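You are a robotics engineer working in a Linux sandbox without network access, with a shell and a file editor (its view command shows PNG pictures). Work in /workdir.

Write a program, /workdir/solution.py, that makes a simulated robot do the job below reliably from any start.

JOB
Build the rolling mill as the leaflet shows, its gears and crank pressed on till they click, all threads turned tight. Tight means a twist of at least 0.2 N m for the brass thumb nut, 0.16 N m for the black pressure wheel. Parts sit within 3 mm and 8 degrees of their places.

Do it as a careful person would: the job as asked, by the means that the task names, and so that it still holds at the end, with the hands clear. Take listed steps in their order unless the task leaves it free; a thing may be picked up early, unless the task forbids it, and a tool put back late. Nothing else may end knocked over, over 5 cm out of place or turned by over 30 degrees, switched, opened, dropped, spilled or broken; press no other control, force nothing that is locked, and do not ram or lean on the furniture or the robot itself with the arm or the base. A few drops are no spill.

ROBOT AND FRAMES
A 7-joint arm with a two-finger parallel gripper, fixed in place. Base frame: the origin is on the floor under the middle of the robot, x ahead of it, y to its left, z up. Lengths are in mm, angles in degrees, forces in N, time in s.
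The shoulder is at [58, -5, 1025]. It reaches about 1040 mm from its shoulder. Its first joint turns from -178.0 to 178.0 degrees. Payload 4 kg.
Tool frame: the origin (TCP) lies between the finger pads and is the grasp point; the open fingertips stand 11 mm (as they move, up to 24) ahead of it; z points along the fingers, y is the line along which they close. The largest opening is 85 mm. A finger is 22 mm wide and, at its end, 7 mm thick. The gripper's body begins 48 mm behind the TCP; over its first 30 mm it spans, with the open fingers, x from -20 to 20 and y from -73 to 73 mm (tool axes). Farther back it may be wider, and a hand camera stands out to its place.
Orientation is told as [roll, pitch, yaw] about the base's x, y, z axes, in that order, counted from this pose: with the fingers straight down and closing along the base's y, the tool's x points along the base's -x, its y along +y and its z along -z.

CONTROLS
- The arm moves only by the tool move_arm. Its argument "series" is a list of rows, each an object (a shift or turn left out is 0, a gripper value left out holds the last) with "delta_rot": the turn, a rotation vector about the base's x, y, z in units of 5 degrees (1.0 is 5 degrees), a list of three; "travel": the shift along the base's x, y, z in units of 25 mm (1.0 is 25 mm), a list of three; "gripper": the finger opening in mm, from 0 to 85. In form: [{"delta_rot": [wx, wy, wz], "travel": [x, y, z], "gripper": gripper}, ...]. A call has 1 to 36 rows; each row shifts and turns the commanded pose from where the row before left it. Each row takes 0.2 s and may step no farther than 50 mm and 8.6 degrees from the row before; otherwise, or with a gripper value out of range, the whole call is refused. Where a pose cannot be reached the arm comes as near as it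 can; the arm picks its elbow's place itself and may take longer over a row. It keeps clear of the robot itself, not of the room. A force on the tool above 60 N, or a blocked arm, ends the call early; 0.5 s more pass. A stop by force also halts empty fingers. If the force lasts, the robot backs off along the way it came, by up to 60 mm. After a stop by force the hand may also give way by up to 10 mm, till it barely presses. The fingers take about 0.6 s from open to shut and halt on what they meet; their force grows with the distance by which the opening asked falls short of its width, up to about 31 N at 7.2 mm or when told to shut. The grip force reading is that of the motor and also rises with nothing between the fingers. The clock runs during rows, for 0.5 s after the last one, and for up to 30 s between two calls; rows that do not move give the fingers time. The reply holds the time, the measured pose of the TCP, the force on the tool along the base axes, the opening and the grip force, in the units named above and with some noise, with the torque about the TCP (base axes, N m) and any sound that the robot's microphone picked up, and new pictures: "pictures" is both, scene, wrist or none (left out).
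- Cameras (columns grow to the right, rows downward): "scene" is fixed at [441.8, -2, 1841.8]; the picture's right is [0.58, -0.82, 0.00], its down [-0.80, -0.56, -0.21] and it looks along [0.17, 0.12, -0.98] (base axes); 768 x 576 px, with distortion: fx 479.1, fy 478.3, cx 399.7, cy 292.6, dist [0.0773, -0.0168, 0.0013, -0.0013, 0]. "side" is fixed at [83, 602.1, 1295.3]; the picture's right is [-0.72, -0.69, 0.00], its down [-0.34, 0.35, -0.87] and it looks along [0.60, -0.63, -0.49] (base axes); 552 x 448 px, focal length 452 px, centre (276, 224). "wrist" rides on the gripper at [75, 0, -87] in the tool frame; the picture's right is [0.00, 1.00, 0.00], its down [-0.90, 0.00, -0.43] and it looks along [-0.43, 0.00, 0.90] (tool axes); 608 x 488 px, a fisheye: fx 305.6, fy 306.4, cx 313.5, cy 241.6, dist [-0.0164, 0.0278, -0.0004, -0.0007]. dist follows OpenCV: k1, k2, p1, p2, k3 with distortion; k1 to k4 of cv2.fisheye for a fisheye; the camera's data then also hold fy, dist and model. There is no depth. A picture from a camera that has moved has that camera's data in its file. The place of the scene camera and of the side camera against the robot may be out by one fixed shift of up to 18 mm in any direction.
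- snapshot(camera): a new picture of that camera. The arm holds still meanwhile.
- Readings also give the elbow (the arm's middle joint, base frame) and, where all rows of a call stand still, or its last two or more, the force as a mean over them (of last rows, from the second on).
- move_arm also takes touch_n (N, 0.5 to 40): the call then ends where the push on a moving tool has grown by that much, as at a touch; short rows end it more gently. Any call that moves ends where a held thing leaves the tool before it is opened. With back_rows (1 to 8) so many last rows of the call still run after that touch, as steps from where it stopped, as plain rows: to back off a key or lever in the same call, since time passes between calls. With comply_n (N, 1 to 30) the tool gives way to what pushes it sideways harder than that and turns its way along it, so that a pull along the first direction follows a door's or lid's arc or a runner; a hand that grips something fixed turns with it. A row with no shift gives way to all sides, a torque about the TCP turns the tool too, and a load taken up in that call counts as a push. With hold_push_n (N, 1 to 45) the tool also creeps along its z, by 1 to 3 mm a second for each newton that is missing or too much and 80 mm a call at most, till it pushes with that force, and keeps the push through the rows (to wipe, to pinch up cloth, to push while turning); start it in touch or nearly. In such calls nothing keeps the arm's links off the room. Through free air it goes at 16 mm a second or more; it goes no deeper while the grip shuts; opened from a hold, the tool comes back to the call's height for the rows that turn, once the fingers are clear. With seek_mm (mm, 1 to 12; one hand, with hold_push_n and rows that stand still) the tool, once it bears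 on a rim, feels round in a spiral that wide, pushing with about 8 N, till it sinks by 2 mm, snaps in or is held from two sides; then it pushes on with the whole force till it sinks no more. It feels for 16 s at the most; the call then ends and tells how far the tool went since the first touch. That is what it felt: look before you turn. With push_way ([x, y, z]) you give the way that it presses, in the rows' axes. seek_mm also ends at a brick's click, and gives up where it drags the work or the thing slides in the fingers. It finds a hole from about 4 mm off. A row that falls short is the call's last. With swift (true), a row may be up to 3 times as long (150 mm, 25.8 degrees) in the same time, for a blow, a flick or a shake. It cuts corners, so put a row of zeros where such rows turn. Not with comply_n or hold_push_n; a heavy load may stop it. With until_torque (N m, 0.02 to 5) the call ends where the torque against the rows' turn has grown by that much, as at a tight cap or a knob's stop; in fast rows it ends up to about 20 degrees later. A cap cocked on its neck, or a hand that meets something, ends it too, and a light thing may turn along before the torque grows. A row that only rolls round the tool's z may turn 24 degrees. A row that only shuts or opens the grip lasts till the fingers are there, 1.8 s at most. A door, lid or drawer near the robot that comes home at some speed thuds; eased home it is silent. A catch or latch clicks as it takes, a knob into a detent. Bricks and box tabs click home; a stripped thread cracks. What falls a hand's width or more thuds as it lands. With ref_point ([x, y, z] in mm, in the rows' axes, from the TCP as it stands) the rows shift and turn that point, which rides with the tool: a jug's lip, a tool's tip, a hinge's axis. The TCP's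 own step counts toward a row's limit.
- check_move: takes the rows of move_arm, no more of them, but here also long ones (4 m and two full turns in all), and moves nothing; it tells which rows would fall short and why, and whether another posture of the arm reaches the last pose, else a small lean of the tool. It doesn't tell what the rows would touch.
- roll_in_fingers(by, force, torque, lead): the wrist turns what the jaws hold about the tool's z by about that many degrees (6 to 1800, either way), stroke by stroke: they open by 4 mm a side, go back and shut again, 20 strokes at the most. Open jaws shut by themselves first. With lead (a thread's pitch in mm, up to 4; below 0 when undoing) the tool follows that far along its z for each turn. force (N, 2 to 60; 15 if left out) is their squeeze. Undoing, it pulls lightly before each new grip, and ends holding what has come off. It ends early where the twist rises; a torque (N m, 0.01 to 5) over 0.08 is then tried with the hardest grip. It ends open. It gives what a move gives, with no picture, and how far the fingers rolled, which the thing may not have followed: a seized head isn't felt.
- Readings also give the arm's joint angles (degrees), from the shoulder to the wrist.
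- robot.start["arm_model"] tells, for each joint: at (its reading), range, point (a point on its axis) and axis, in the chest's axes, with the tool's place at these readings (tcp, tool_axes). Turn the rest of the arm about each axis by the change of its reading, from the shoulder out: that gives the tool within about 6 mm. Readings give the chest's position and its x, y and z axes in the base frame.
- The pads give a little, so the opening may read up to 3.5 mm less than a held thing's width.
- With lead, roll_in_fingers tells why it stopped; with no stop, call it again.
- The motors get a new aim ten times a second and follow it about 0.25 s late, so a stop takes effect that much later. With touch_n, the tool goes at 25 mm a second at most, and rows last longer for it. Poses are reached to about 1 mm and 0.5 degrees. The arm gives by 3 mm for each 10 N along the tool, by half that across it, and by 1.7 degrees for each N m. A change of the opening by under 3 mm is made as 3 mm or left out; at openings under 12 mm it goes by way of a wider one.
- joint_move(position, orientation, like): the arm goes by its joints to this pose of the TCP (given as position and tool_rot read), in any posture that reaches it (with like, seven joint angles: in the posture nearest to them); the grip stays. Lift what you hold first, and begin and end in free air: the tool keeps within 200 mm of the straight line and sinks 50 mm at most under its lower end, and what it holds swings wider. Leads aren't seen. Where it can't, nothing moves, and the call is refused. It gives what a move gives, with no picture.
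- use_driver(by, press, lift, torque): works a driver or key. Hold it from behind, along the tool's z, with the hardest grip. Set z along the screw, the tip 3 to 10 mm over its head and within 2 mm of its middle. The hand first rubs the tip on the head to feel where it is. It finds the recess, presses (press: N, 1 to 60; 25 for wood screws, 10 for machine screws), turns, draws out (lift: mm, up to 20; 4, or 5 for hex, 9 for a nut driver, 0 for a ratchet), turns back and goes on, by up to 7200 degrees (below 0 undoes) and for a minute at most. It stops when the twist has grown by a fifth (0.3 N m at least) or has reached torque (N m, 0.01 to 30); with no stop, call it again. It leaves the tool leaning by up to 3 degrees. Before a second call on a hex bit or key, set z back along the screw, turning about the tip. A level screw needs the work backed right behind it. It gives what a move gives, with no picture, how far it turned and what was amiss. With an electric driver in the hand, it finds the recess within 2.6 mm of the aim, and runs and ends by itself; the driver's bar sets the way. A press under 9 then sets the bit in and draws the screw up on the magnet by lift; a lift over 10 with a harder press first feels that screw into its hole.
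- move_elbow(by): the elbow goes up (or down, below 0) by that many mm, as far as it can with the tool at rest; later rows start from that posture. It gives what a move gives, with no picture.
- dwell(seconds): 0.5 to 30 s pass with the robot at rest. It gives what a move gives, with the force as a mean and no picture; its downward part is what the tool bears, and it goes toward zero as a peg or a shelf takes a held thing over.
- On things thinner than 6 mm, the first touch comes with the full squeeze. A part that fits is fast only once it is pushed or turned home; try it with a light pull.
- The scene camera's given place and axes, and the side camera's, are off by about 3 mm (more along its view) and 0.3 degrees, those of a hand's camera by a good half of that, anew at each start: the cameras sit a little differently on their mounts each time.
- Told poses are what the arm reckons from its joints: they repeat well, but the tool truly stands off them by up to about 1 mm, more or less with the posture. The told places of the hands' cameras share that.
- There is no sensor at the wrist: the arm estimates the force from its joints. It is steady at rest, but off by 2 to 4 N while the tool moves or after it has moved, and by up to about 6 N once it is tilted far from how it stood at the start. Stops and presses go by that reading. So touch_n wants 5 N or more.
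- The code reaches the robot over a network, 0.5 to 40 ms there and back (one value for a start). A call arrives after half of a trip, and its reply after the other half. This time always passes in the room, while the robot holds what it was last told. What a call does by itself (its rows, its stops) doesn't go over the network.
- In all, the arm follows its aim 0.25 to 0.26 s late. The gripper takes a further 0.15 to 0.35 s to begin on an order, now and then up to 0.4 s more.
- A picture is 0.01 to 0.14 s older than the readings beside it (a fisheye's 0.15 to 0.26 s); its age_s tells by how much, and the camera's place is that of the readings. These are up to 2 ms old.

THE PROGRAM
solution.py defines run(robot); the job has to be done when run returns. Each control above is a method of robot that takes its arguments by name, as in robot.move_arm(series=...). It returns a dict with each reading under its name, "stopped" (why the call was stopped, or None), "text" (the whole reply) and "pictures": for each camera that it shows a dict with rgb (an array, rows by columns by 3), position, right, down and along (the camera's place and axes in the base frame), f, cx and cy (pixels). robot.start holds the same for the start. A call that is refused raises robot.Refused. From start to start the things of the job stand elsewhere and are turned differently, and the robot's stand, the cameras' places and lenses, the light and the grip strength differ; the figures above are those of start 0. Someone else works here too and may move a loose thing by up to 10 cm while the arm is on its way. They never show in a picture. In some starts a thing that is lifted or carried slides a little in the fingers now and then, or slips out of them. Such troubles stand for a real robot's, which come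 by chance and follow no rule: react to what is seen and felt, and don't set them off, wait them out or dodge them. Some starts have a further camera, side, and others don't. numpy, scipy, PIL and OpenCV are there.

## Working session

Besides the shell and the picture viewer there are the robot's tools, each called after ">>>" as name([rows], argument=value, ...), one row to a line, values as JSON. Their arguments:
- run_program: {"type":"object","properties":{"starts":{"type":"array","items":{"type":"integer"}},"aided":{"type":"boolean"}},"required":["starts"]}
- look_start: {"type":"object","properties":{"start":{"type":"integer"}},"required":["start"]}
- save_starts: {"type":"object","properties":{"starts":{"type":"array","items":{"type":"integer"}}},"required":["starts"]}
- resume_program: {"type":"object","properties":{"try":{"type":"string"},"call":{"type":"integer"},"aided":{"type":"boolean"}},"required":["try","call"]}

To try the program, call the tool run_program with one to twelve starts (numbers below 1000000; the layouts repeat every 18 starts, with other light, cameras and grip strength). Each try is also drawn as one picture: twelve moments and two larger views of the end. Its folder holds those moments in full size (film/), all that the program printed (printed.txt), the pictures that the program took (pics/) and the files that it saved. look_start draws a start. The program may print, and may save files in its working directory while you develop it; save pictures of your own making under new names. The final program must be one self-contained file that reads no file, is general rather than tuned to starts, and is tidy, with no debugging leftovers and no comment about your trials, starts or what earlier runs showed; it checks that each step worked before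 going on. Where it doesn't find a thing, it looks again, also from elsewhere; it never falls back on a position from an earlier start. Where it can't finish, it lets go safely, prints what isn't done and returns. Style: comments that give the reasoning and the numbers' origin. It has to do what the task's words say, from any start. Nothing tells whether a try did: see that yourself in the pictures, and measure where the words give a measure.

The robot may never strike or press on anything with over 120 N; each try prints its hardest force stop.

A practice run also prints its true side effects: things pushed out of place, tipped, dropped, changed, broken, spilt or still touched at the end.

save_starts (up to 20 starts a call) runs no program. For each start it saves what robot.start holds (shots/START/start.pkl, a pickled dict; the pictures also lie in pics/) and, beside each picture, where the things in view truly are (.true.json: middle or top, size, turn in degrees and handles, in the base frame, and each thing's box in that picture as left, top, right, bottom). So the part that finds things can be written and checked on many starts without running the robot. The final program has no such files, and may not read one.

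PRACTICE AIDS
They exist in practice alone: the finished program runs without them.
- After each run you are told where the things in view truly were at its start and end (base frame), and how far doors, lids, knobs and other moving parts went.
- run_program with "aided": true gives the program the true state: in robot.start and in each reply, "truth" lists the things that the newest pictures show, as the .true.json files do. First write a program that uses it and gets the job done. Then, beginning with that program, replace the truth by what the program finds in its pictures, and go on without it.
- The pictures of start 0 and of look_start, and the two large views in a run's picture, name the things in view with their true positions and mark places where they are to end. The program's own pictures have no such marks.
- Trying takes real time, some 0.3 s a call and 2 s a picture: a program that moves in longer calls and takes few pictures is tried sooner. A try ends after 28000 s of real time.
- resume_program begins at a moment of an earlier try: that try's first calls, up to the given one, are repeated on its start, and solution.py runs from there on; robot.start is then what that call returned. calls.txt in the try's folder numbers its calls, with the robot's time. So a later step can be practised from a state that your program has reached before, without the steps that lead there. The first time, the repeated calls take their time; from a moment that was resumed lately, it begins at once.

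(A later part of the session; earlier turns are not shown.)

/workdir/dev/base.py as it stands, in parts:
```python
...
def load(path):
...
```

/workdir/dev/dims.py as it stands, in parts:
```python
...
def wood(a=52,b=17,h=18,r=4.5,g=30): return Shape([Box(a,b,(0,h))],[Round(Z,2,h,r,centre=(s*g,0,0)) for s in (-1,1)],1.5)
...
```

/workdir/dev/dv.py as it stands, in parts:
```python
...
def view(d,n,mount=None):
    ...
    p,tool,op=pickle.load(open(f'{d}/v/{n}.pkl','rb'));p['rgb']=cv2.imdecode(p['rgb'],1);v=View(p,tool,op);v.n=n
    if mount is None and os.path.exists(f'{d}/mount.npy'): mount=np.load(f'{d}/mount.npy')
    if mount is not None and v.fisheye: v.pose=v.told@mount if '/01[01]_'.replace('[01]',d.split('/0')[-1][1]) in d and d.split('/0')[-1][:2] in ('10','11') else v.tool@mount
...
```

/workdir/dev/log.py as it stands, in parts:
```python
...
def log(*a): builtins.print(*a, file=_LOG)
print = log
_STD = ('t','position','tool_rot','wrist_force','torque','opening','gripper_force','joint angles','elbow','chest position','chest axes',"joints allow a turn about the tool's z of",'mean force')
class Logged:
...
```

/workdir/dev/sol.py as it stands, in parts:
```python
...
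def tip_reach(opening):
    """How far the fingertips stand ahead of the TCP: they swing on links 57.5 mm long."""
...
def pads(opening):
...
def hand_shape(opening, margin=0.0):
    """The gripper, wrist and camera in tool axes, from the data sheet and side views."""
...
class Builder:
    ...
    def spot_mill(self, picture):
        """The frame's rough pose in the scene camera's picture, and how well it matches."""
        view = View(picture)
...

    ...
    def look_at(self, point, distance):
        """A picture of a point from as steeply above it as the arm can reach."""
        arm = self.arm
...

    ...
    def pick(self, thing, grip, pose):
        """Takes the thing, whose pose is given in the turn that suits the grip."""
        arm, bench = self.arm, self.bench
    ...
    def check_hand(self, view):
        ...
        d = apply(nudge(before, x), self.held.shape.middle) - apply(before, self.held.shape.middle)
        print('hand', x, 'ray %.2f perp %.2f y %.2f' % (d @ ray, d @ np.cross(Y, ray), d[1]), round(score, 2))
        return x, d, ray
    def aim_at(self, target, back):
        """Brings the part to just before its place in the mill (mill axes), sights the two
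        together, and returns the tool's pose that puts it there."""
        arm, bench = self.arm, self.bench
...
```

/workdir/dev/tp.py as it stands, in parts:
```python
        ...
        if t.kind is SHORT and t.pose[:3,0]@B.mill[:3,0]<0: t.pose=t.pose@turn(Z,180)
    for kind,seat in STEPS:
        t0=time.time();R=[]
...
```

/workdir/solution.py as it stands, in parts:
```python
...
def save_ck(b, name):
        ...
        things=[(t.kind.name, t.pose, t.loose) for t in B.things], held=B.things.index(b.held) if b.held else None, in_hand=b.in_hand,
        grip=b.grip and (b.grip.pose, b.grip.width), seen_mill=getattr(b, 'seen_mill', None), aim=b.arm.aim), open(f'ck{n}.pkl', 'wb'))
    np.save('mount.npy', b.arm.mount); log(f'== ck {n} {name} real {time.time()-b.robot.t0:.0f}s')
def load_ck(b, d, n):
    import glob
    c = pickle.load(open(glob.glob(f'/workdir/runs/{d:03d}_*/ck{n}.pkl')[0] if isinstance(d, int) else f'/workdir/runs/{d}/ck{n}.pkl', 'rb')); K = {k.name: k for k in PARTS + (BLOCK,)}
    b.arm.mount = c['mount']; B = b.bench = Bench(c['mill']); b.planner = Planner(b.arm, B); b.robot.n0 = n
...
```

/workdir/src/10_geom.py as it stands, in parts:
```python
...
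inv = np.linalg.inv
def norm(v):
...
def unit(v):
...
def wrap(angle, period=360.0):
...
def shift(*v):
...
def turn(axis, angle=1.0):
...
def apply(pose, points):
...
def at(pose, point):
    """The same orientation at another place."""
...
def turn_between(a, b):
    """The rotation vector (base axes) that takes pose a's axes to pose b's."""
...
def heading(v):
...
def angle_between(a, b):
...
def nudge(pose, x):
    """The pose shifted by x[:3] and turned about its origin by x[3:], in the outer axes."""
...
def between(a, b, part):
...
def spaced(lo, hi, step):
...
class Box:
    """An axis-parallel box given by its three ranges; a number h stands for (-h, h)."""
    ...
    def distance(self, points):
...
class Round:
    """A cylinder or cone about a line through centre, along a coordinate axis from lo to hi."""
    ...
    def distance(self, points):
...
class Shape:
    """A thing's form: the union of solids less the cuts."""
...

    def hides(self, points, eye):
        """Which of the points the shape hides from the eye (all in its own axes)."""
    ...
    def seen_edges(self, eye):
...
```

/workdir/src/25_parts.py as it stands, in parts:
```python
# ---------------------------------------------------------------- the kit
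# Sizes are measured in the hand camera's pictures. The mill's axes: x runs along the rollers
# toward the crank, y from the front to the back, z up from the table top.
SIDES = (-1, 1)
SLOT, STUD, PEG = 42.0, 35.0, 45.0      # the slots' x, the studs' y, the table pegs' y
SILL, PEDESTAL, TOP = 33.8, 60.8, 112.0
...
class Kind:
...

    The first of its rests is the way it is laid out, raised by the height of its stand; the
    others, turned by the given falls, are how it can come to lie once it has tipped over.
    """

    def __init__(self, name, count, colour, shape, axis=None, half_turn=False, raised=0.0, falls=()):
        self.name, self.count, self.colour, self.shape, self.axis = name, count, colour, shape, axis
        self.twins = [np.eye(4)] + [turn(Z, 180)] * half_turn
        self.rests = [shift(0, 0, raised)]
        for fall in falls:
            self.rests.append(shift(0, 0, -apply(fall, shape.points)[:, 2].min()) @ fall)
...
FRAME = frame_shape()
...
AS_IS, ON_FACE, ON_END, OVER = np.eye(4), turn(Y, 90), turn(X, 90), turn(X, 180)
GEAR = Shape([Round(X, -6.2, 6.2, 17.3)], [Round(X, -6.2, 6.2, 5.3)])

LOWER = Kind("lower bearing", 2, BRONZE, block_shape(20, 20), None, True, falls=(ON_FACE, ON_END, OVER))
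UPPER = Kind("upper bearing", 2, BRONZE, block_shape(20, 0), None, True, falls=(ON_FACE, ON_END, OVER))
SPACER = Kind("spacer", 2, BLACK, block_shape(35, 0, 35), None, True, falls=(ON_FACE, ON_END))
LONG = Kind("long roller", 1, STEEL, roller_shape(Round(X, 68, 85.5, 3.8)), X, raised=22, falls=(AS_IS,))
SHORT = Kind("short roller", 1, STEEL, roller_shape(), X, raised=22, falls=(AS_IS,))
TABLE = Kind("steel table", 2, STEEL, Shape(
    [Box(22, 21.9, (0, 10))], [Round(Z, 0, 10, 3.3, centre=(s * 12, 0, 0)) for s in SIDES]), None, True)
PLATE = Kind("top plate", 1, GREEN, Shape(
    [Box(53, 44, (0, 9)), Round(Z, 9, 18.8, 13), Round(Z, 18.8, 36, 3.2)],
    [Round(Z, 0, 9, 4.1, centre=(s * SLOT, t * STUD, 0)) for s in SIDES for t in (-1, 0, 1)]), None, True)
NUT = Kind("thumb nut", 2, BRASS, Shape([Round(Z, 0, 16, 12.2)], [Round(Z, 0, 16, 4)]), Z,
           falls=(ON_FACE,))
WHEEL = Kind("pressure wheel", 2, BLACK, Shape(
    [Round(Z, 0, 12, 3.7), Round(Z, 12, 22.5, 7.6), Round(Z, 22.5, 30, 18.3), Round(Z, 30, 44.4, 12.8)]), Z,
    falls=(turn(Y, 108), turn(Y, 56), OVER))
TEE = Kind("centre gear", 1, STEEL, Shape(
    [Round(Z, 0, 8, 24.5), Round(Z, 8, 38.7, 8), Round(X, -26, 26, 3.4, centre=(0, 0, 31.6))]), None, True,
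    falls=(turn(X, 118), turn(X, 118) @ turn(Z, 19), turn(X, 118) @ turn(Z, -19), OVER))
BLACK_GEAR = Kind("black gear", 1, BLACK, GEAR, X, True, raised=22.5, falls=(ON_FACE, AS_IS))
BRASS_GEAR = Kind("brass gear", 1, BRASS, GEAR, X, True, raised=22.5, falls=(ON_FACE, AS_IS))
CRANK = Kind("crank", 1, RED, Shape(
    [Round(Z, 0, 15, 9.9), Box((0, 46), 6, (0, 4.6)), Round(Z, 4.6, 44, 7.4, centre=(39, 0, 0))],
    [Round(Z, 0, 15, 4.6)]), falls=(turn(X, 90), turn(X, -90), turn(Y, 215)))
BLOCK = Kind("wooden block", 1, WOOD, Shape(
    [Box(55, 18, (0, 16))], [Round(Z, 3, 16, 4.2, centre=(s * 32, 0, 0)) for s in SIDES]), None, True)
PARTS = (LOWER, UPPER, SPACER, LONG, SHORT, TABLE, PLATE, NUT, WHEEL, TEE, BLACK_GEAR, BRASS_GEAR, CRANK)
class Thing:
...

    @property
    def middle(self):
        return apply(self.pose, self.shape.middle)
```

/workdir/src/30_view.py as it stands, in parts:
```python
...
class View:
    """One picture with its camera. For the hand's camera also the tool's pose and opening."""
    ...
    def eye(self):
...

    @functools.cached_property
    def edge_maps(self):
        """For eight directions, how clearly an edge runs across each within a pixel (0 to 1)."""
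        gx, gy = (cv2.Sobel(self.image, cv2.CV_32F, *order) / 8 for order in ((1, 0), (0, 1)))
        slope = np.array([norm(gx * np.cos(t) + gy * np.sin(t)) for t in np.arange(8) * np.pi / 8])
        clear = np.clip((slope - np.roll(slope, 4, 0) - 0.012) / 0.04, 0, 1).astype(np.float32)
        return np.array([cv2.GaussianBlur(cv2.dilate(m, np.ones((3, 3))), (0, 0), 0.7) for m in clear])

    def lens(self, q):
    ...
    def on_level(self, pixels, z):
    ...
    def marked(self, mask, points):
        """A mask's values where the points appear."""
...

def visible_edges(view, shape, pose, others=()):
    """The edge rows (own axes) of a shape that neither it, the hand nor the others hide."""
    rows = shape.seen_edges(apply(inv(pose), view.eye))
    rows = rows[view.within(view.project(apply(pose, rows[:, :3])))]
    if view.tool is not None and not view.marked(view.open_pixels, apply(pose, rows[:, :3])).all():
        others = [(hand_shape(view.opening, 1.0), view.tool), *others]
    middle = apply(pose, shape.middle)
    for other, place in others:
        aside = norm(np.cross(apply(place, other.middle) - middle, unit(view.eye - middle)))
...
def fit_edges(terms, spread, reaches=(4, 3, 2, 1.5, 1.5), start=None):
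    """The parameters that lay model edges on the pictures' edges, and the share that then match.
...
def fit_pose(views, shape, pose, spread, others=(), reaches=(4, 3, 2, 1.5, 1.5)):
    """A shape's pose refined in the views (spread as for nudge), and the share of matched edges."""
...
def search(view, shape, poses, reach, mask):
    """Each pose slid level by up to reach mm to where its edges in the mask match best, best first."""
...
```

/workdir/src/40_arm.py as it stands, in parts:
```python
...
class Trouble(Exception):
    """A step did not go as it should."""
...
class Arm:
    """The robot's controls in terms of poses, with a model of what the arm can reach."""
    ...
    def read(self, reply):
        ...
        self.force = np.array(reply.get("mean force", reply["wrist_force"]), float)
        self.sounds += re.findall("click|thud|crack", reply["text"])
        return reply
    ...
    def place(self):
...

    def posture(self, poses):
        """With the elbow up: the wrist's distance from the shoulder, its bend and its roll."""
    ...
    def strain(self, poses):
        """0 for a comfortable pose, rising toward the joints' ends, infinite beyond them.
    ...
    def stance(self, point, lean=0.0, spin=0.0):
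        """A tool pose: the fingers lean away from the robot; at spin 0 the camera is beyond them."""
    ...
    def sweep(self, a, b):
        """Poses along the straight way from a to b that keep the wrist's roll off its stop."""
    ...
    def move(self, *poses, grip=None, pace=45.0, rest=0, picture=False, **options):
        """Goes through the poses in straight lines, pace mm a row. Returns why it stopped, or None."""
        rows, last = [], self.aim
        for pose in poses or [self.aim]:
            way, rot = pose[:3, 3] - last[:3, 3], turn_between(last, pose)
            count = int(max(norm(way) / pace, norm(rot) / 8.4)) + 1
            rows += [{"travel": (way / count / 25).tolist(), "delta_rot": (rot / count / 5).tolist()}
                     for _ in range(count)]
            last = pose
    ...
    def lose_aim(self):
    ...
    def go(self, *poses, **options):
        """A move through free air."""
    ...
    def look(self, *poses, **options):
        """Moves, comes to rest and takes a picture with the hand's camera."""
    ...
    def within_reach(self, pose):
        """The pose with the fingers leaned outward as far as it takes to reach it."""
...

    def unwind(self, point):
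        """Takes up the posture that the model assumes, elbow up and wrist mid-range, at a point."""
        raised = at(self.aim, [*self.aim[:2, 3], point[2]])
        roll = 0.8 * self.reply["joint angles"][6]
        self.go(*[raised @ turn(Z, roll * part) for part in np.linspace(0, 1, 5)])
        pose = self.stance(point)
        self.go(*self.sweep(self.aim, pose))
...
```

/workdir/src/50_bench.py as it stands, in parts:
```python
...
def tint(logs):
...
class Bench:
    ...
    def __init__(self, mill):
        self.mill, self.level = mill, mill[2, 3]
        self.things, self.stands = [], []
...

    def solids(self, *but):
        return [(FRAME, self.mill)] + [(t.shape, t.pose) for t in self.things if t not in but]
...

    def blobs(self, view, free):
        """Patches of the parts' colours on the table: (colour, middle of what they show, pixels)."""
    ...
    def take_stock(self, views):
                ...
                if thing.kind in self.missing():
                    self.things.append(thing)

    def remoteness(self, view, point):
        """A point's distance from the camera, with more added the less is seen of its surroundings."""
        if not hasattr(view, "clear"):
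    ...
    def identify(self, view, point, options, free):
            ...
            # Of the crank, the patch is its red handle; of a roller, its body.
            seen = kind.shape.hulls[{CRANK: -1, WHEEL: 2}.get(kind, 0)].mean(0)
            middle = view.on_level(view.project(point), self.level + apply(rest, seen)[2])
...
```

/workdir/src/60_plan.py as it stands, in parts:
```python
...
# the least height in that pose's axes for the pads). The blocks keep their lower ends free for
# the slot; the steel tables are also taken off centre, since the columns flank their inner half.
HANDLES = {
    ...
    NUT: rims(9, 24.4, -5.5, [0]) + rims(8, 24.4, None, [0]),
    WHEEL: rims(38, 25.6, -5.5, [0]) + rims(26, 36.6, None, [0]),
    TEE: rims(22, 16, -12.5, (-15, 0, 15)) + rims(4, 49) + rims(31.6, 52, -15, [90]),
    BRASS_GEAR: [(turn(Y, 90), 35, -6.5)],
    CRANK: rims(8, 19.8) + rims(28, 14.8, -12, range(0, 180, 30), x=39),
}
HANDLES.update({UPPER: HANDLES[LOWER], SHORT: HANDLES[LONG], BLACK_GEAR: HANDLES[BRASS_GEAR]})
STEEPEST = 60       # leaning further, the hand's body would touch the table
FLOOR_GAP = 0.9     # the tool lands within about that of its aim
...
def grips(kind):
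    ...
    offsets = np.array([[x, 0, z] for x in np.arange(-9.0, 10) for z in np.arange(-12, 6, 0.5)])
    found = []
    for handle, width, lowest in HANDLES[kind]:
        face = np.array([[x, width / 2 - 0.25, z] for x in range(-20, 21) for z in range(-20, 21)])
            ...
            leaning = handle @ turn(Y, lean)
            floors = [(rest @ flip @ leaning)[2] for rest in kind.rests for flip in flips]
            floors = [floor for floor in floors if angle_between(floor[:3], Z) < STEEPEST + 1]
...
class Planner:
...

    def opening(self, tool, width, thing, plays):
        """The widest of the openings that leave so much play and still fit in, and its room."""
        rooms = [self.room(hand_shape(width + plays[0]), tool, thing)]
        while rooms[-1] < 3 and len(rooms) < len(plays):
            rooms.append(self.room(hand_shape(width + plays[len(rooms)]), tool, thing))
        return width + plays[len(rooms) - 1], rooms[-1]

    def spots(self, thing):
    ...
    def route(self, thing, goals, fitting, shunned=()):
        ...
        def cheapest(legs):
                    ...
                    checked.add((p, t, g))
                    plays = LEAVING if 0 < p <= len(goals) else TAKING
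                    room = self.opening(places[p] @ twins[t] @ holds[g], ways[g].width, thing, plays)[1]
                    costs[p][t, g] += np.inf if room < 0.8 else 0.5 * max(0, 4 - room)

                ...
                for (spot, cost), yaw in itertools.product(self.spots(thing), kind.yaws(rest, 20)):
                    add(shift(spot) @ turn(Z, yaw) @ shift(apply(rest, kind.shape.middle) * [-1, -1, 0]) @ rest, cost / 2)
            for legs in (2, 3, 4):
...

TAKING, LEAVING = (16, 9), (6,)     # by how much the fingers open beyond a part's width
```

View /workdir/pics/a.png

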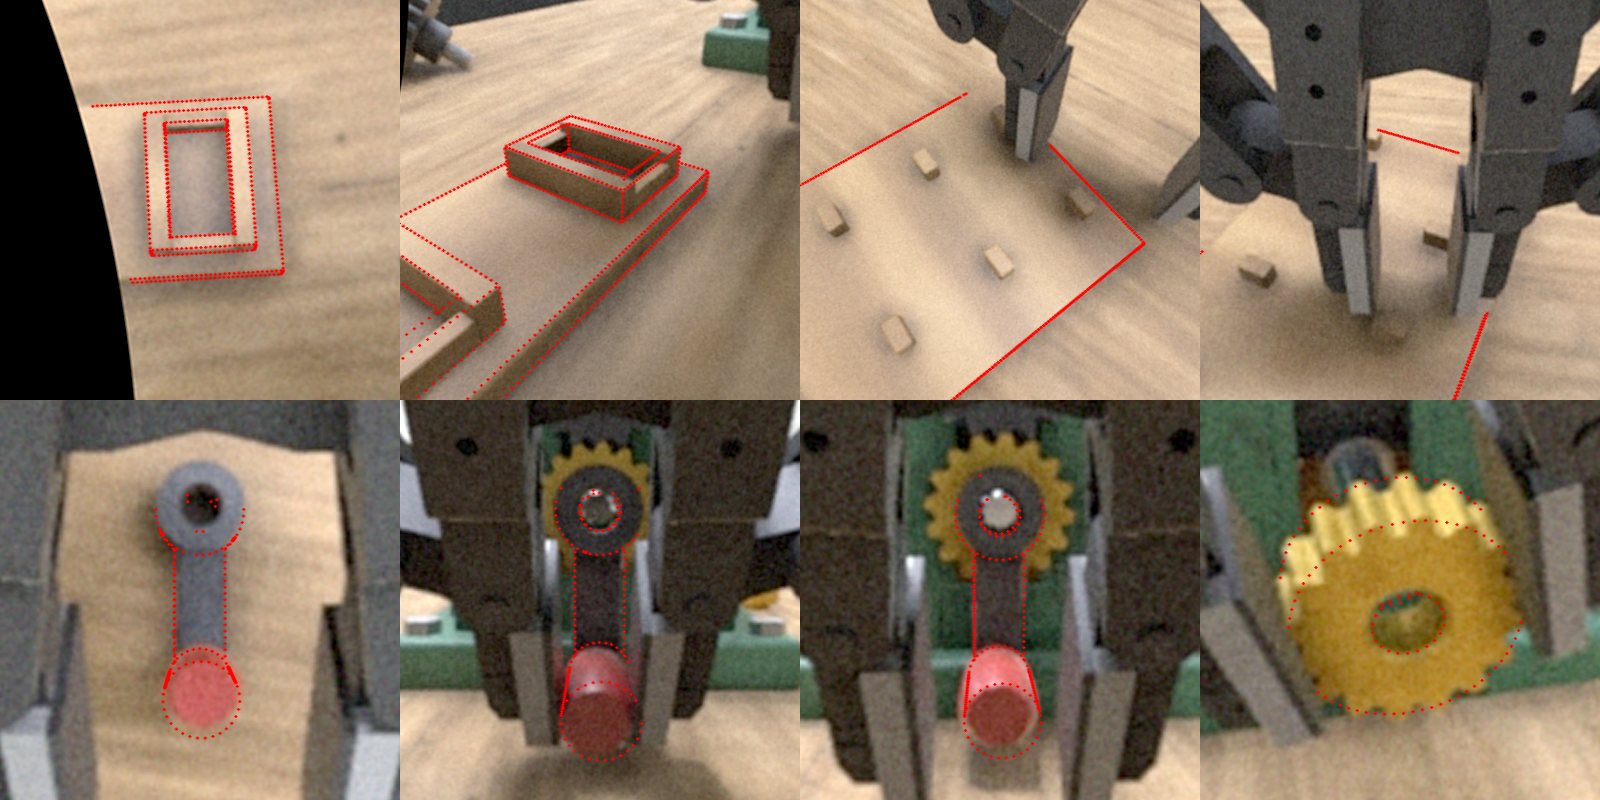

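```bash
cd /workdir; python - <<'E'
p='src/25_parts.py';s=open(p).read()
s=s.replace('''    The first of its rests is the way it is laid out, raised by the height of its stand; the
    others, turned by the given falls, are how it can come to lie once it has tipped over.
    """

    def __init__(self, name, count, colour, shape, axis=None, half_turn=False, raised=0.0, falls=()):
        self.name, self.count, self.colour, self.shape, self.axis = name, count, colour, shape, axis
        self.twins = [np.eye(4)] + [turn(Z, 180)] * half_turn
        self.rests = [shift(0, 0, raised)]
''','''    The first of its rests is the way it is laid out, in its wooden stand if it has one; the
    others, turned by the given falls, are how it can come to lie once it has tipped over.
    """

    def __init__(self, name, count, colour, shape, axis=None, half_turn=False, stand=None, falls=()):
        self.name, self.count, self.colour, self.shape = name, count, colour, shape
        self.axis, self.stand = axis, stand
        self.twins = [np.eye(4)] + [turn(Z, 180)] * half_turn
        self.rests = [shift(0, 0, -stand.lo[2] if stand else 0)]
''')
s=s.replace("raised=22.5,","stand=POCKET,").replace("raised=22,","stand=CRADLE,")
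s=s.replace("GEAR = Shape([Round(X, -6.2, 6.2, 17.3)], [Round(X, -6.2, 6.2, 5.3)])","""GEAR = Shape([Round(X, -6.1, 6.1, 17.2)], [Round(X, -6.1, 6.1, 5.5)])
POCKET = Shape([Box(26, 20, (-22.2, -17)), Box(11, 15, (-17, -10))], step=4)
CRADLE = Shape([Box(46, 36, (-22, -17))] + [Box((s * 17, s * 27), 20, (-17, -12)) for s in SIDES], step=4)""")
s=s.replace("""Box((0, 46), 6, (0, 4.6)), Round(Z, 4.6, 44, 7.4, centre=(39, 0, 0))],
""","""Box((0, 46), 6, (0, 4.6)), Round(Z, 4.6, 36, 7.8, centre=(39, 0, 0)),
     Round(Z, 36, 44, 7.8, 5.9, centre=(39, 0, 0))],
""")
s=s.replace("turn(Y, 56)","turn(Y, 58)").replace("Round(Z, 22.5, 30, 18.3)","Round(Z, 22.5, 30, 17.9)").replace("Round(Z, 0, 8, 24.5)","Round(Z, 0, 8, 24)")
open(p,'w').write(s)
p='src/10_geom.py';s=open(p).read()
s=s.replace('''    def hides(self, points, eye):''','''    @functools.cached_property
    def core(self):
        """Points well inside the material."""
        points = np.array(list(itertools.product(*[spaced(a, b, 2.5) for a, b in zip(self.lo, self.hi)])))
        points = points[self.distance(points) < -2]
        return np.random.default_rng(0).permutation(points)[:300]

    def hides(self, points, eye):''')
open(p,'w').write(s)
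p='src/30_view.py';s=open(p).read()
s=s.replace('''def visible_edges(view, shape, pose, others=()):
    """The edge rows (own axes) of a shape that neither it, the hand nor the others hide."""
    rows = shape.seen_edges(apply(inv(pose), view.eye))
    rows =''','''def visible_edges(view, shape, pose, others=()):
    """The edge rows (own axes) of a shape that neither it, the hand nor the others hide."""
    return in_sight(view, shape, pose, shape.seen_edges(apply(inv(pose), view.eye)), others)


def in_sight(view, shape, pose, rows, others):
    """Those of a shape's points that are in the picture and behind neither the hand nor the others."""
    rows =''')
open(p,'w').write(s)
p='src/40_arm.py';s=open(p).read()
s=s.replace('"click|thud|crack"','"snap|click|thud|crack"')
s=s.replace('''    def unwind(self, point):''','''    def roll(self, by, **options):
        """Turns what is between the fingers. Returns how far they rolled and why they stopped."""
        reply = self.read(self.robot.roll_in_fingers(by=by, **options))
        self.lose_aim()
        return reply["fingers rolled"], reply["stopped"] or ""

    def rise_and_untwist(self, height):
        """Goes straight up or down to a height and turns the wrist back toward mid-range."""
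        raised = at(self.aim, [*self.aim[:2, 3], height])
        roll = 0.8 * self.reply["joint angles"][6]
        self.go(*[raised @ turn(Z, roll * part) for part in np.linspace(0, 1, 5)])

    def unwind(self, point):''')
s=s.replace('''        raised = at(self.aim, [*self.aim[:2, 3], point[2]])
        roll = 0.8 * self.reply["joint angles"][6]
        self.go(*[raised @ turn(Z, roll * part) for part in np.linspace(0, 1, 5)])
''','''        self.rise_and_untwist(point[2])
''')
open(p,'w').write(s)
p='src/50_bench.py';s=open(p).read()
s=s.replace("{CRANK: -1, WHEEL: 2}.get(kind, 0)","2 if kind in (CRANK, WHEEL) else 0")
s=s.replace('''    def blobs(self, view, free):''','''    def presence(self, view, thing):
        """The share of a thing that shows its colour where it should be, or None if it is hidden."""
        points = in_sight(view, thing.shape, thing.pose, thing.shape.core, self.solids(thing))
        if len(points) > 0.1 * len(thing.shape.core):
            return view.marked(self.painted(view, thing.kind), apply(thing.pose, points)).mean()

    def audit(self, view):
        """Strikes off the loose parts that a picture shows to be gone, and returns them."""
        near = [t for t in self.things if t.loose and t.kind in PARTS and self.remoteness(view, t.middle) < 330]
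        shares = [self.presence(view, thing) for thing in near]
        print('   audit', [(t.kind.name, round(s, 2)) for t, s in zip(near, shares) if s is not None and s < 0.7])
        gone = [thing for thing, share in zip(near, shares) if share is not None and share < 0.3]
        self.things = [thing for thing in self.things if thing not in gone]
        return gone

    def blobs(self, view, free):''')
s=s.replace('''                    self.things.append(thing)

''','''                    self.things.append(thing)
                    print('   found', thing.kind.name, apply(inv(self.mill), thing.middle), thing.pose[2, :3], round(thing.score, 2), round(thing.alt, 2))

''')
open(p,'w').write(s)
p='src/60_plan.py';s=open(p).read()
s=s.replace("[(turn(Y, 90), 35, -6.5)]","[(turn(Y, 90), 34.4, -6.5)]").replace("rims(28, 14.8, -12","rims(26, 15.6, -14").replace("rims(26, 36.6,","rims(26, 35.8,").replace("rims(4, 49)","rims(4, 48)")
s=s.replace('''    found = []
    for handle, width, lowest in HANDLES[kind]:''','''    rests = [shift(0, 0, -kind.stand.hi[2])] + kind.rests[1:] if kind.stand else kind.rests
    found = []
    for handle, width, lowest in HANDLES[kind]:''').replace("[2] for rest in kind.rests for flip in flips]","[2] for rest in rests for flip in flips]")
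s=s.replace('''        rooms = [self.room(hand_shape(width + plays[0]), tool, thing)]
        while rooms[-1] < 3 and len(rooms) < len(plays):
            rooms.append(self.room(hand_shape(width + plays[len(rooms)]), tool, thing))
        return width + plays[len(rooms) - 1], rooms[-1]
''','''        for play in plays:
            room = min(self.room(hand_shape(width + play), shift(step * way) @ tool, thing) for step in (0, 15, 30))
            if room >= 3:
                break
        return width + play, room
''').replace('''    def opening(self, tool, width, thing, plays):
        """The widest of the openings that leave so much play and still fit in, and its room."""''','''    def opening(self, tool, width, thing, plays=(16, 9), way=Z):
        """The first opening, with so much play, that has room on its way to a grip, and that room."""''')
s=s.replace('''                    plays = LEAVING if 0 < p <= len(goals) else TAKING
                    room = self.opening(places[p] @ twins[t] @ holds[g], ways[g].width, thing, plays)[1]
''','''                    leaving = ([PLAY], self.bench.mill[:3, :3] @ unit(APPROACH[kind])) * (0 < p <= len(goals))
                    room = self.opening(places[p] @ twins[t] @ holds[g], ways[g].width, thing, *leaving)[1]
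''')
s=s.replace('''

TAKING, LEAVING = (16, 9), (6,)     # by how much the fingers open beyond a part's width
''','')
s=s.replace("STEEPEST = 60 ","PLAY = 6            # by how much the fingers open to let go of a part in the mill\nSTEEPEST = 60 ")
s=s.replace("@ rest, cost / 2)","@ rest, cost / 2 + 2 * (kind is WHEEL and rest[2, 2] > 0.99))")
open(p,'w').write(s)
E
cat > src/65_steps.py <<'E'


# ---------------------------------------------------------------- the leaflet's steps

LOWER_AXIS, UPPER_AXIS, PLATE_TOP = SILL + 20, SILL + 20 + 35, TOP + 9
STEPS = (
    [(LOWER, shift(s * SLOT, 0, SILL)) for s in SIDES]
    + [(LONG, shift(0, 0, LOWER_AXIS))]
    + [(SPACER, shift(s * SLOT, 0, LOWER_AXIS)) for s in SIDES]
    + [(SHORT, shift(0, 0, UPPER_AXIS))]
    + [(UPPER, shift(s * SLOT, 0, UPPER_AXIS)) for s in SIDES]
    + [(TABLE, shift(0, s * PEG, PEDESTAL)) for s in SIDES]
    + [(PLATE, shift(0, 0, TOP))]
    + [(NUT, shift(s * SLOT, s * STUD, PLATE_TOP)) for s in SIDES]
    + [(WHEEL, shift(s * SLOT, 0, PLATE_TOP - 11)) for s in SIDES]
    + [(TEE, shift(0, 0, TOP + 18.8)),
       (BRASS_GEAR, shift(60.5, 0, LOWER_AXIS)), (BLACK_GEAR, shift(60.5, 0, UPPER_AXIS)),
       (CRANK, shift(67.5, 0, LOWER_AXIS) @ turn(Y, 90))])

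# From where a part is let go to where it hangs 5 mm clear of its slot, pegs, stud or shaft.
APPROACH = {LOWER: 12.5 * Z, UPPER: 12.5 * Z, SPACER: 22 * Z, LONG: 70 * Z, SHORT: 35 * Z, TABLE: 16 * Z,
            PLATE: 30 * Z, NUT: 13.5 * Z, WHEEL: 12 * Z, TEE: 23 * Z,
            BRASS_GEAR: 37 * X, BLACK_GEAR: 20 * X, CRANK: 24 * X}
# Per threaded kind: how far above its seat the thread takes it, the height of the TCP over its
# foot for turning it, and the torque, which is the job's with a good third added.
THREADS = {NUT: (7.5, 28.0, 0.28), WHEEL: (4.0, 56.5, 0.23)}
PITCH = 1.25        # M8


def release_pose(kind, seat):
    """Where a part is let go. The slots are too narrow for the fingers, so a block is put in as
    far as it stands out of them and slides down the rest."""
    if kind in THREADS:
        return shift(0, 0, THREADS[kind][0]) @ seat
    depth = {LOWER: 7.5, UPPER: 7.5, SPACER: 17}.get(kind)
    return seat if depth is None else at(seat, [seat[0, 3], 0, TOP - depth])


def fitting(kind, grip):
    return 0
E
cat > src/70_builder.py <<'E'


# ---------------------------------------------------------------- the work

LEVEL_FIT = [4, 4, 0, 0, 0, 6]      # a thing on the table can only shift and turn in its plane
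WIDE = (7, 5, 4, 3, 2, 1.5, 1.5)    # search widths in pixels for a pose that may be 3 mm out
# Places (mill axes) whose pictures together cover the table from two sides.
SURVEY = [(-210, 70), (-210, -110), (0, -130), (190, -110), (370, -110), (370, 120), (190, 100), (0, 100)]


class Builder:
    def __init__(self, robot):
        self.robot, self.arm = robot, Arm(robot)
        self.bench = self.planner = None
        self.held = self.grip = self.in_hand = self.looks_like = None
        self.last_seen = None       # where to begin looking for a missing part

    # ---- looking

    def spot_mill(self, picture):
        """The frame's rough pose in the scene camera's picture, and how well it matches."""
        view = View(picture)
        _, red, yellow = tint(2 * np.log(view.image)).transpose(2, 0, 1)
        green = cv2.morphologyEx(((red < -0.18) & (yellow > 0.03)).astype(np.uint8), cv2.MORPH_CLOSE, np.ones((3, 3)))
        _, _, stats, centres = cv2.connectedComponentsWithStats(green)
        found = []
        for k in np.argsort(-stats[1:, cv2.CC_STAT_AREA])[:3] + 1:
            # The search begins at a usual table's height, 750 mm, and the fit corrects it.
            foot = view.on_level(centres[k], 800) - 50 * Z
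            poses = search(view, FRAME, [shift(foot) @ turn(Z, yaw) for yaw in range(0, 180, 10)], 70, view.open_pixels)
            found += [fit_pose([view], FRAME, pose, [10, 10, 10, 0, 0, 5]) for pose in poses[:4]]
        pose, score = max(found, key=lambda entry: entry[1], default=(np.eye(4), 0))
        # The frame looks the same from both sides; its front is the side that the robot stands on.
        return pose @ turn(Z, 180 * (apply(inv(pose), self.arm.shoulder)[1] > 0)), score

    def get_bearings(self):
        """Finds the frame, how the camera sits on the hand, the table and all the parts."""
        arm = self.arm
        mill, score = self.spot_mill(self.robot.start["pictures"]["scene"])
        print('scene', mill[:3, 3], score)
        toward = unit((arm.shoulder - mill[:3, 3]) * [1, 1, 0])
        arm.unwind(mill[:3, 3] + 110 * toward + 340 * Z)
        views = [arm.look(arm.stance(mill[:3, 3] + 60 * toward + 300 * Z))]
        poses = search(views[0], FRAME, [shift(0, 0, z) @ mill for z in range(-40, 41, 10)], 30, views[0].open_pixels)
        mill, score = max((fit_pose(views, FRAME, pose, [10, 10, 10, 0, 0, 3], reaches=WIDE) for pose in poses[:3]),
                          key=lambda entry: entry[1])
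        print('wrist', mill[:3, 3], score)
        for spin in (100, 0, -100):
            pose = arm.stance(mill[:3, 3] + 190 * Z, 0, spin) @ shift(-20, 0, 0)
            views.append(arm.look(*arm.sweep(arm.aim, pose)))
        self.bench = bench = Bench(mill)
        self.planner = Planner(arm, bench)
        self.last_seen = mill[:3, 3]
        views += [self.look_at(apply(mill, [x, y, 0]), 340) for x, y in SURVEY]
        self.calibrate(views, 10)
        bench.map_table(views)
        bench.take_stock(views)
        bench.find_block(views)
        bench.stands = [(t.kind.stand, t.pose) for t in bench.things if t.kind.stand]
        # Pictures from above cannot tell a higher table from a camera that sits lower on the hand.
        rise = shift(0, 0, self.feel_table() - bench.level)
        bench.mill, arm.mount = rise @ bench.mill, inv(rise) @ arm.mount
        for thing in bench.things:
            thing.pose = rise @ thing.pose
        bench.stands = [(shape, rise @ pose) for shape, pose in bench.stands]
        self.calibrate(views, 0)
        print('mill', bench.mill[:3, 3], 'rise', rise[2, 3], 'missing', [k.name for k in bench.missing()])

    def calibrate(self, views, height_spread):
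        """Fits the frame's pose and the camera's place on the hand to views from many sides."""
        mill, mount = self.bench.mill, self.arm.mount
        terms = [(view, visible_edges(view, FRAME, mill),
                  lambda x, tool=view.tool: inv(tool @ nudge(mount, x[6:])) @ nudge(mill, x[:6])) for view in views]
        x, score = fit_edges(terms, [10, 10, height_spread, 0, 0, 3, 3, 3, 3, 0.3, 0.3, 0.3], WIDE)
        print('mount', x, score)
        self.bench.mill, self.arm.mount = nudge(mill, x[:6]), nudge(mount, x[6:])
        for view in views:
            view.pose = view.tool @ self.arm.mount

    def feel_table(self):
        """The table's height, from a light touch of the shut fingertips on bare wood."""
        arm, bench = self.arm, self.bench
        spots = self.planner.spots(Thing(NUT, bench.mill))
        poses = [(arm.stance(spot + tip_reach(0) * Z), cost) for spot, cost in spots]
        for pose, _ in sorted(poses, key=lambda entry: entry[1] + arm.strain(entry[0]))[:3]:
            arm.go(*self.way_to(shift(0, 0, 50) @ pose), grip=0, rest=2)
            if arm.move(shift(0, 0, 7) @ pose, touch_n=8) is None:
                arm.move(shift(0, 0, -8) @ pose, touch_n=6, pace=2)
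            level = arm.place[2] - tip_reach(0)
            arm.go(shift(0, 0, 60) @ pose)
            if abs(level - bench.level) < 5:
                return level
        return bench.level

    def look_at(self, point, distance):
        """A picture of a point from as steeply above it as the arm can reach."""
        arm = self.arm
        for lean in range(5, 75, 5):
            pose = arm.stance(point, lean) @ shift(-arm.mount[:3, 3] - distance * unit([-0.1, 0, 1]))
            pose[2, 3] = max(pose[2, 3], self.bench.level + 215)
            if arm.strain(pose) < 1.5:
                break
        return arm.look(*self.way_to(arm.within_reach(pose)), grip=85)

    def find_missing(self):
        """Looks for the missing parts round where they were last, then all over the table."""
        bench = self.bench
        stops = [self.last_seen + 70 * turn(Z, angle)[:3, 0] for angle in (0, 180, 90, 270)]
        stops = [apply(inv(bench.mill), stop)[:2] for stop in stops]
        views = []
        for x, y in stops + SURVEY:
            views.append(self.look_at(apply(bench.mill, [np.clip(x, -280, 380), np.clip(y, -140, 130), 0]), 300))
            bench.audit(views[-1])
            if len(views) > 1:
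                bench.take_stock(views[-3:])
            if not bench.missing():
                return
        raise Trouble("not found: " + ", ".join(kind.name for kind in bench.missing()))

    # ---- moving

    def bodies(self, pose):
        """What moves with the tool. Empty fingers may be opening or shutting on the way."""
        other = (self.held.shape, pose @ self.in_hand) if self.held else (hand_shape(85), pose)
        return [(hand_shape(self.arm.opening), pose), other]

    def clearance(self, pose, enough):
        return min(self.planner.room(shape, place, self.held, enough=enough) for shape, place in self.bodies(pose))

    def headroom(self, pose):
        return min(apply(place, shape.points)[:, 2].min() for shape, place in self.bodies(pose)) - self.bench.level

    def way_to(self, pose):
        """Poses up, across and down to a pose. A part is carried no higher than it takes to clear
        the tallest loose one, 45 mm, and the mill, so that it would not fall far."""
        arm = self.arm
        steps, heights = [arm.aim] + arm.sweep(arm.aim, pose), []
        for step in steps:
            low = 55 - self.headroom(step)
            rises = (low if self.held else max(low, 0)) + np.arange(0, 200, 15)
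            needed = self.clearance(shift(0, 0, rises[-1]) @ step, 14) - 0.5
            heights.append(step[2, 3] + next(r for r in rises if self.clearance(shift(0, 0, r) @ step, 14) > needed))
        heights = ndimage.maximum_filter1d(heights, 3)
        return [arm.within_reach(at(step, [*step[:2, 3], z])) for step, z in zip(steps, heights)] + [pose]

    # ---- taking and putting down

    def lose(self, thing, point):
        self.last_seen = np.array(point)
        self.bench.things = [t for t in self.bench.things if t is not thing]

    def pick(self, thing, grip, pose):
        """Takes the thing, whose pose is given in the turn that suits the grip."""
        arm, bench = self.arm, self.bench
        tool = pose @ grip.pose
        opening, _ = self.planner.opening(tool, grip.width, thing)
        # Seen from straight above, its place does not depend on the table's exact height.
        above = shift(0, 0, 60) @ tool
        aside = (thing.middle - apply(above, arm.mount[:3, 3])) * [1, 1, 0]
        stands = [arm.within_reach(shift(part * aside + rise * Z) @ above) for part in (1, 0.5, 0) for rise in (0, 30)]
        stand = max(stands, key=lambda p: round(self.clearance(p, 10)) - 20 * np.isinf(arm.strain(p)))
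        view = arm.look(*self.way_to(stand), grip=opening)
        seen, edges = fit_pose([view], thing.shape, pose, LEVEL_FIT, bench.solids(thing), WIDE)
        thing.pose, tool = seen, seen @ grip.pose
        print('seen', seen[:3, 3] - pose[:3, 3], turn_between(pose, seen)[2:], round(edges, 2), bench.overlap(view, thing.kind, seen, bench.unexplained(view, thing)), bench.presence(view, thing)); tr(self, thing)
        gone = bench.audit(view)
        if edges < 0.25:
            gone.append(thing)
        if gone:
            self.lose(gone[-1], gone[-1].middle)
            raise Trouble(f"the {gone[-1].kind.name} is not where it was")
        top = apply(seen, thing.shape.points)[:, 2].max()
        near = shift(0, 0, top + 6 - apply(tool, hand_shape(opening).corners)[:, 2].min()) @ tool
        arm.go(*self.way_to(near), rest=2)
        arm.move(tool, rest=1, touch_n=8)
        if norm(arm.place - tool[:3, 3]) < 3:
            in_hand = inv(arm.pose) @ seen
            view = arm.look(grip=0)
            if abs(arm.opening - grip.width) < 2.5:
                # Shutting centres the part between the pads.
                self.in_hand = shift(0, -apply(in_hand, grip.pose[:3, 3])[1], 0) @ in_hand
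                self.held, self.grip = thing, grip
                self.looks_like = self.sight_held(view, self.in_hand)[0]
                return arm.go(arm.within_reach(shift(0, 0, 30) @ arm.aim), pace=15)
        self.lose(thing, thing.middle)
        raise Trouble(f"the fingers missed the {thing.kind.name}")

    def let_go(self, pose, way):
        """Opens, draws back and notes the part's pose."""
        arm, thing = self.arm, self.held
        arm.go(grip=self.grip.width + PLAY, rest=2)
        thing.pose, self.held = pose, None
        arm.go(arm.within_reach(shift(40 * way) @ arm.aim), pace=15)

    def set_down(self, pose):
        arm = self.arm
        tool = pose @ inv(self.in_hand)
        arm.go(*self.way_to(shift(0, 0, 15) @ tool), rest=2)
        arm.move(shift(0, 0, -1) @ tool, touch_n=6, rest=1)
        self.let_go(pose, Z)

    def clear_up(self):
        """After a mishap: puts back what is still held, or notes its loss, and gets the hand clear."""
        arm = self.arm
        if self.held and not arm.empty():
            arm.move(shift(self.way_out) @ arm.aim, pace=15)
            if not arm.empty():
                return self.set_down(self.held.pose)
        if self.held:
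            self.lose(self.held, arm.place)
            self.held = None
        elif arm.reply["gripper_force"] > 3 and arm.opening > 3:
            arm.move(grip=arm.opening + PLAY, rest=2)
        arm.move(arm.within_reach(shift(0, 0, 40) @ arm.aim), pace=15)

    # ---- putting in

    def sight_held(self, view, guess):
        """The held part's pose in the hand as a picture shows it, and the share of matched edges."""
        terms = [(view, visible_edges(view, self.held.shape, view.tool @ guess, self.bench.solids(self.held)),
                  lambda x: inv(self.arm.mount) @ nudge(guess, x))]
        x, score = fit_edges(terms, [2, 2, 2, 0.5, 2, 0.5], WIDE)
        pose = nudge(guess, x)
        ray = unit(apply(guess, self.held.shape.middle) - self.arm.mount[:3, 3])
        d = apply(pose, self.held.shape.middle) - apply(guess, self.held.shape.middle)
        print('hand', d, x[3:], 'ray %.2f perp %.2f y %.2f' % (d @ ray, d @ np.cross(Y, ray), d[1]), round(score, 2)); tr(self, self.held, 1)
        return pose, score

    def aim_at(self, target, back):
        """Brings the part to just before its place in the mill (mill axes), sights the two
        together, and returns the tool's pose that puts it there."""
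        arm, bench = self.arm, self.bench
        hover = bench.mill @ shift(back + 6 * unit(back)) @ target @ inv(self.in_hand)
        view = arm.look(*self.way_to(hover) if norm(hover[:3, 3] - arm.place) > norm(back) + 12 else [hover])
        mill, score = fit_pose([view], FRAME, bench.mill, [1, 1, 0, 0, 0, 0],
                               bench.solids(self.held)[1:] + [(self.held.shape, view.tool @ self.in_hand)])
        print('frame', (inv(bench.mill) @ mill)[:3, 3], round(score, 2))
        if back[2] and score > 0.4 and norm((mill - bench.mill)[:3, 3]) < 1.5:
            bench.mill = between(bench.mill, mill, 0.4)
        seen, score = self.sight_held(view, self.looks_like)
        return bench.mill @ target @ inv(self.in_hand)

    def put_in(self, target):
        """Slides the held part into its place, feeling round for the way in if it meets a rim."""
        arm, kind = self.arm, self.held.kind
        way = self.bench.mill[:3, :3] @ unit(APPROACH[kind])
        pressed = not APPROACH[kind][2]
        arm.sounds.clear()
        for seek in (3, 5):
            tool = self.aim_at(target, APPROACH[kind])
            self.way_out = way * norm(APPROACH[kind])
            arm.go(shift(self.way_out) @ tool, rest=2)
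            tr(self, self.held, 1)
            for _ in range(3):
                arm.move(shift(way * ((tool - arm.aim)[:3, 3] @ way - 0.5)) @ arm.aim, touch_n=7, rest=2)
                short = (arm.place - tool[:3, 3]) @ way
                print('   short', round(short, 1))
                if arm.empty():
                    raise Trouble(f"the {kind.name} left the fingers")
                if short < 2.5 and not pressed:
                    return way
                arm.move(rest=4, hold_push_n=24 if pressed else 8, seek_mm=seek, push_way=(-way).tolist())
                left = (arm.place - tool[:3, 3]) @ way
                print('   left', round(left, 1), inv(self.bench.mill)[:3, :3] @ (arm.place - tool[:3, 3]))
                if {"snap", "click"} & set(arm.sounds) if pressed else left < 1:
                    return way
                if left > short - 2:
                    break
        raise Trouble(f"the {kind.name} does not go in")

    def tighten(self, thing, seat):
        arm = self.arm
        travel, height, torque = THREADS[thing.kind]
        tool = arm.stance(apply(self.bench.mill @ seat, [0, 0, travel + height]))
        arm.go(*self.way_to(shift(0, 0, 20) @ tool), grip=38, rest=2)
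        arm.go(tool, touch_n=8, rest=1)
        turns = 0
        while turns < travel / PITCH + 3:
            rolled, stopped = arm.roll(min(1800, 360 * (travel / PITCH + 3.5 - turns)), lead=PITCH, torque=torque)
            turns += rolled / 360
            if stopped:
                break
        print('   turns', turns, stopped)
        arm.rise_and_untwist(tool[2, 3] + 45)
        if "torque" not in stopped or turns < travel / PITCH - 1.5 or "crack" in arm.sounds:
            raise Trouble(f"the {thing.kind.name} did not come tight")

    def inspect(self, thing):
        view = self.look_at(thing.middle + 0.0 * Z, 200)
        pose, score = fit_pose([view], thing.shape, thing.pose, [2, 2, 2, 0, 0, 3], self.bench.solids(thing))
        print('INSPECT', thing.kind.name, self.bench.presence(view, thing), inv(self.bench.mill)[:3, :3] @ (pose - thing.pose)[:3, 3], turn_between(thing.pose, pose)[2:], round(score, 2)); tr(self, thing)

    def mount(self, kind, seat):
        """One step of the leaflet, tried anew after each mishap."""
        bench, shunned = self.bench, []
        for _ in range(12):
            save_ck(self, kind.name)
            self.way_out = 30 * Z
            try:
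                if bench.missing():
                    self.find_missing()
                goals = [bench.mill @ release_pose(kind, seat)]
                routes = [(self.planner.route(t, goals, lambda g: 0, shunned), t) for t in bench.things if t.kind is kind and t.loose]
                route, thing = min(routes, key=lambda entry: entry[0][0] if entry[0] else np.inf)
                if route is None:
                    break
                cost, grip, pose, to, last = route
                print('ROUTE', kind.name, round(cost, 1), last, 'w', grip.width, grip.pose[:3, 3], grip.pose[:3, 2], 'gripcost %.2f' % grip.cost)
                shunned.append(grip)
                self.pick(thing, grip, pose)
                if not last:
                    self.set_down(to)
                    shunned.pop()
                    continue
                self.let_go(to if kind in THREADS else bench.mill @ seat, self.put_in(inv(bench.mill) @ to))
                thing.loose = False
            except Trouble as trouble:
                print('TROUBLE', trouble)
                self.clear_up()
                continue
            if kind in THREADS:
                self.inspect(thing)
                self.tighten(thing, seat)
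                thing.pose = bench.mill @ seat
            return self.inspect(thing)
        raise Trouble(f"the {kind.name} could not be brought to its place")


def run(robot):
    builder = Builder(robot)
    builder.get_bearings()
    for kind, seat in STEPS:
        builder.mount(kind, seat)
E
python - <<'E'
p='/workdir/src/50_bench.py';s=open(p).read()
s=s.replace("self.mill, self.level = mill, mill[2, 3]","self.mill = mill").replace('''    def solids(self, *but):''','''    @property
    def level(self):
        return self.mill[2, 3]

    def solids(self, *but):''')
open(p,'w').write(s)
p='/workdir/src/40_arm.py';s=open(p).read()
s=s.replace('''    def posture(self, poses):''','''    def empty(self):
        """Whether the fingers have lost what they held; no part is gripped at under 12 mm."""
        return self.opening < 5 or "left the tool" in self.reply["text"]

    def posture(self, poses):''')
s=s.replace('''        for pose in poses or [self.aim]:
            way, rot = pose[:3, 3] - last[:3, 3], turn_between(last, pose)
''','''        for pose in poses or [self.aim]:
            way, rot = pose[:3, 3] - last[:3, 3], turn_between(last, pose)
            if pose is not (poses or [pose])[-1] and norm(way) + norm(rot) < 0.5:
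                continue
''')
open(p,'w').write(s)
E
cd dev; cat > ck.py <<'E'

# ======== dev checkpoints ========
def save_ck(b, name):
    B = b.bench; n = b.robot.n + b.robot.n0
    pickle.dump(dict(mount=b.arm.mount, mill=B.mill, lo=B.area.lo, hi=B.area.hi, leaflet=B.leaflet, wood=B.wood, stands=[(s is POCKET, p) for s, p in B.stands],
        things=[(t.kind.name, t.pose, t.loose) for t in B.things], aim=b.arm.aim, last_seen=b.last_seen), open(f'ck{n}.pkl', 'wb'))
    np.save('mount.npy', b.arm.mount); log(f'== ck {n} {name} real {time.time()-b.robot.t0:.0f}s cpu {time.process_time():.0f}s')
def load_ck(b, d, n):
    import glob
    c = pickle.load(open(glob.glob(f'/workdir/runs/{d:03d}_*/ck{n}.pkl')[0] if isinstance(d, int) else f'/workdir/runs/{d}/ck{n}.pkl', 'rb')); K = {k.name: k for k in PARTS + (BLOCK,)}
    b.arm.mount = c['mount']; B = b.bench = Bench(c['mill']); b.planner = Planner(b.arm, B); b.robot.n0 = n
    B.area.lo, B.area.hi, B.leaflet, B.wood = c['lo'], c['hi'], c['leaflet'], c['wood']
    B.stands = [(POCKET if k else CRADLE, p) for k, p in c['stands']]
    for name, pose, loose in c['things']:
        B.things.append(Thing(K[name], pose)); B.things[-1].loose = loose
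    b.last_seen = c.get('last_seen'); np.save('mount.npy', b.arm.mount); b.arm.aim = c['aim']
Logged.n0 = 0
_TN = {'lower bearing': 'bronze', 'upper bearing': 'bronze', 'spacer': 'spacer', 'long roller': 'long', 'short roller': 'short', 'steel table': 'feed', 'top plate': 'bridge', 'thumb nut': 'nut', 'pressure wheel': 'pressure', 'centre gear': 'silver', 'crank': 'crank'}
def tr(b, thing, held=0):
    T = [t for t in b.arm.reply.get('truth') or [] if _TN.get(thing.kind.name, thing.kind.name) in t['name']]
    if not T: return
    pose = b.arm.pose @ b.in_hand if held else thing.pose; m = apply(pose, thing.shape.middle)
    t = min(T, key=lambda t: norm(m - t['centre'])); d = t['centre'] - m
    if norm(d) < 40: log('   TRUE-est', 'tool' if held else 'mill', inv(b.arm.pose if held else b.bench.mill)[:3, :3] @ d, 'yaw', round(wrap(t['yaw'] - heading(pose[:3, 0]), 90)), 'tilt', t['tilt'], 'est tilt', round(angle_between(Z, pose[:3, 2])))
RESUME = None
def run(robot):
    robot = Logged(robot); b = Builder(robot)
    try:
        if RESUME: load_ck(b, *RESUME)
        else: b.get_bearings()
        for kind, seat in STEPS:
            if not any(t.kind is kind and not t.loose and norm((b.bench.mill @ seat - t.pose)[:3, 3]) < 10 for t in b.bench.things): b.mount(kind, seat)
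        save_ck(b, 'end'); log('ALL DONE')
    except Exception as e:
        log('FAILED', traceback.format_exc()); builtins.print('FAILED', repr(e))
E
./build.sh log.py ck.py
sed -i 's/^    for kind,seat in STEPS:/    B.stands=[(t.kind.stand,t.pose) for t in B.things if t.kind.stand]\n    for kind,seat in STEPS:/' tp.py
(python tp.py "range(0,18,2)" > /tmp/a & python tp.py "range(1,18,2)" > /tmp/b; wait); cat /tmp/a /tmp/b | sort -n
```

```text
[580, 572, 406, 136, 136, 250, 600, 328, 254, 2544, 316, 316, 750] 28.3018798828125
[580, 572, 406, 136, 136, 250, 600, 328, 254, 2544, 316, 316, 750] 28.362303495407104Traceback (most recent call last):
  File "/workdir/dev/tp.py", line 13, in <module>
    r=P.route(t,[B.mill@release_pose(kind,seat)],lambda g:fitting(kind,g),[]);R.append((r[0] if r else 99,t,P.chain if r else [],P.n))
  File "/workdir/dev/sol.py", line 1122, in route
    best = cheapest(1)
  File "/workdir/dev/sol.py", line 1114, in cheapest
    leaving = ([PLAY], self.bench.mill[:3, :3] @ unit(APPROACH[kind])) * (0 < p <= len(goals))
              ~~~~~~~~~~~~~~~~~~~~~~~~~~~~~~~~~~~~~~~~~~~~~~~~~~~~~~~~~^~~~~~~~~~~~~~~~~~~~~~~
TypeError: can't multiply sequence by non-int of type 'numpy.bool'
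Traceback (most recent call last):
  File "/workdir/dev/tp.py", line 13, in <module>
    r=P.route(t,[B.mill@release_pose(kind,seat)],lambda g:fitting(kind,g),[]);R.append((r[0] if r else 99,t,P.chain if r else [],P.n))
  File "/workdir/dev/sol.py", line 1122, in route
    best = cheapest(1)
  File "/workdir/dev/sol.py", line 1114, in cheapest
    leaving = ([PLAY], self.bench.mill[:3, :3] @ unit(APPROACH[kind])) * (0 < p <= len(goals))
              ~~~~~~~~~~~~~~~~~~~~~~~~~~~~~~~~~~~~~~~~~~~~~~~~~~~~~~~~~^~~~~~~~~~~~~~~~~~~~~~~
TypeError: can't multiply sequence by non-int of type 'numpy.bool'
```

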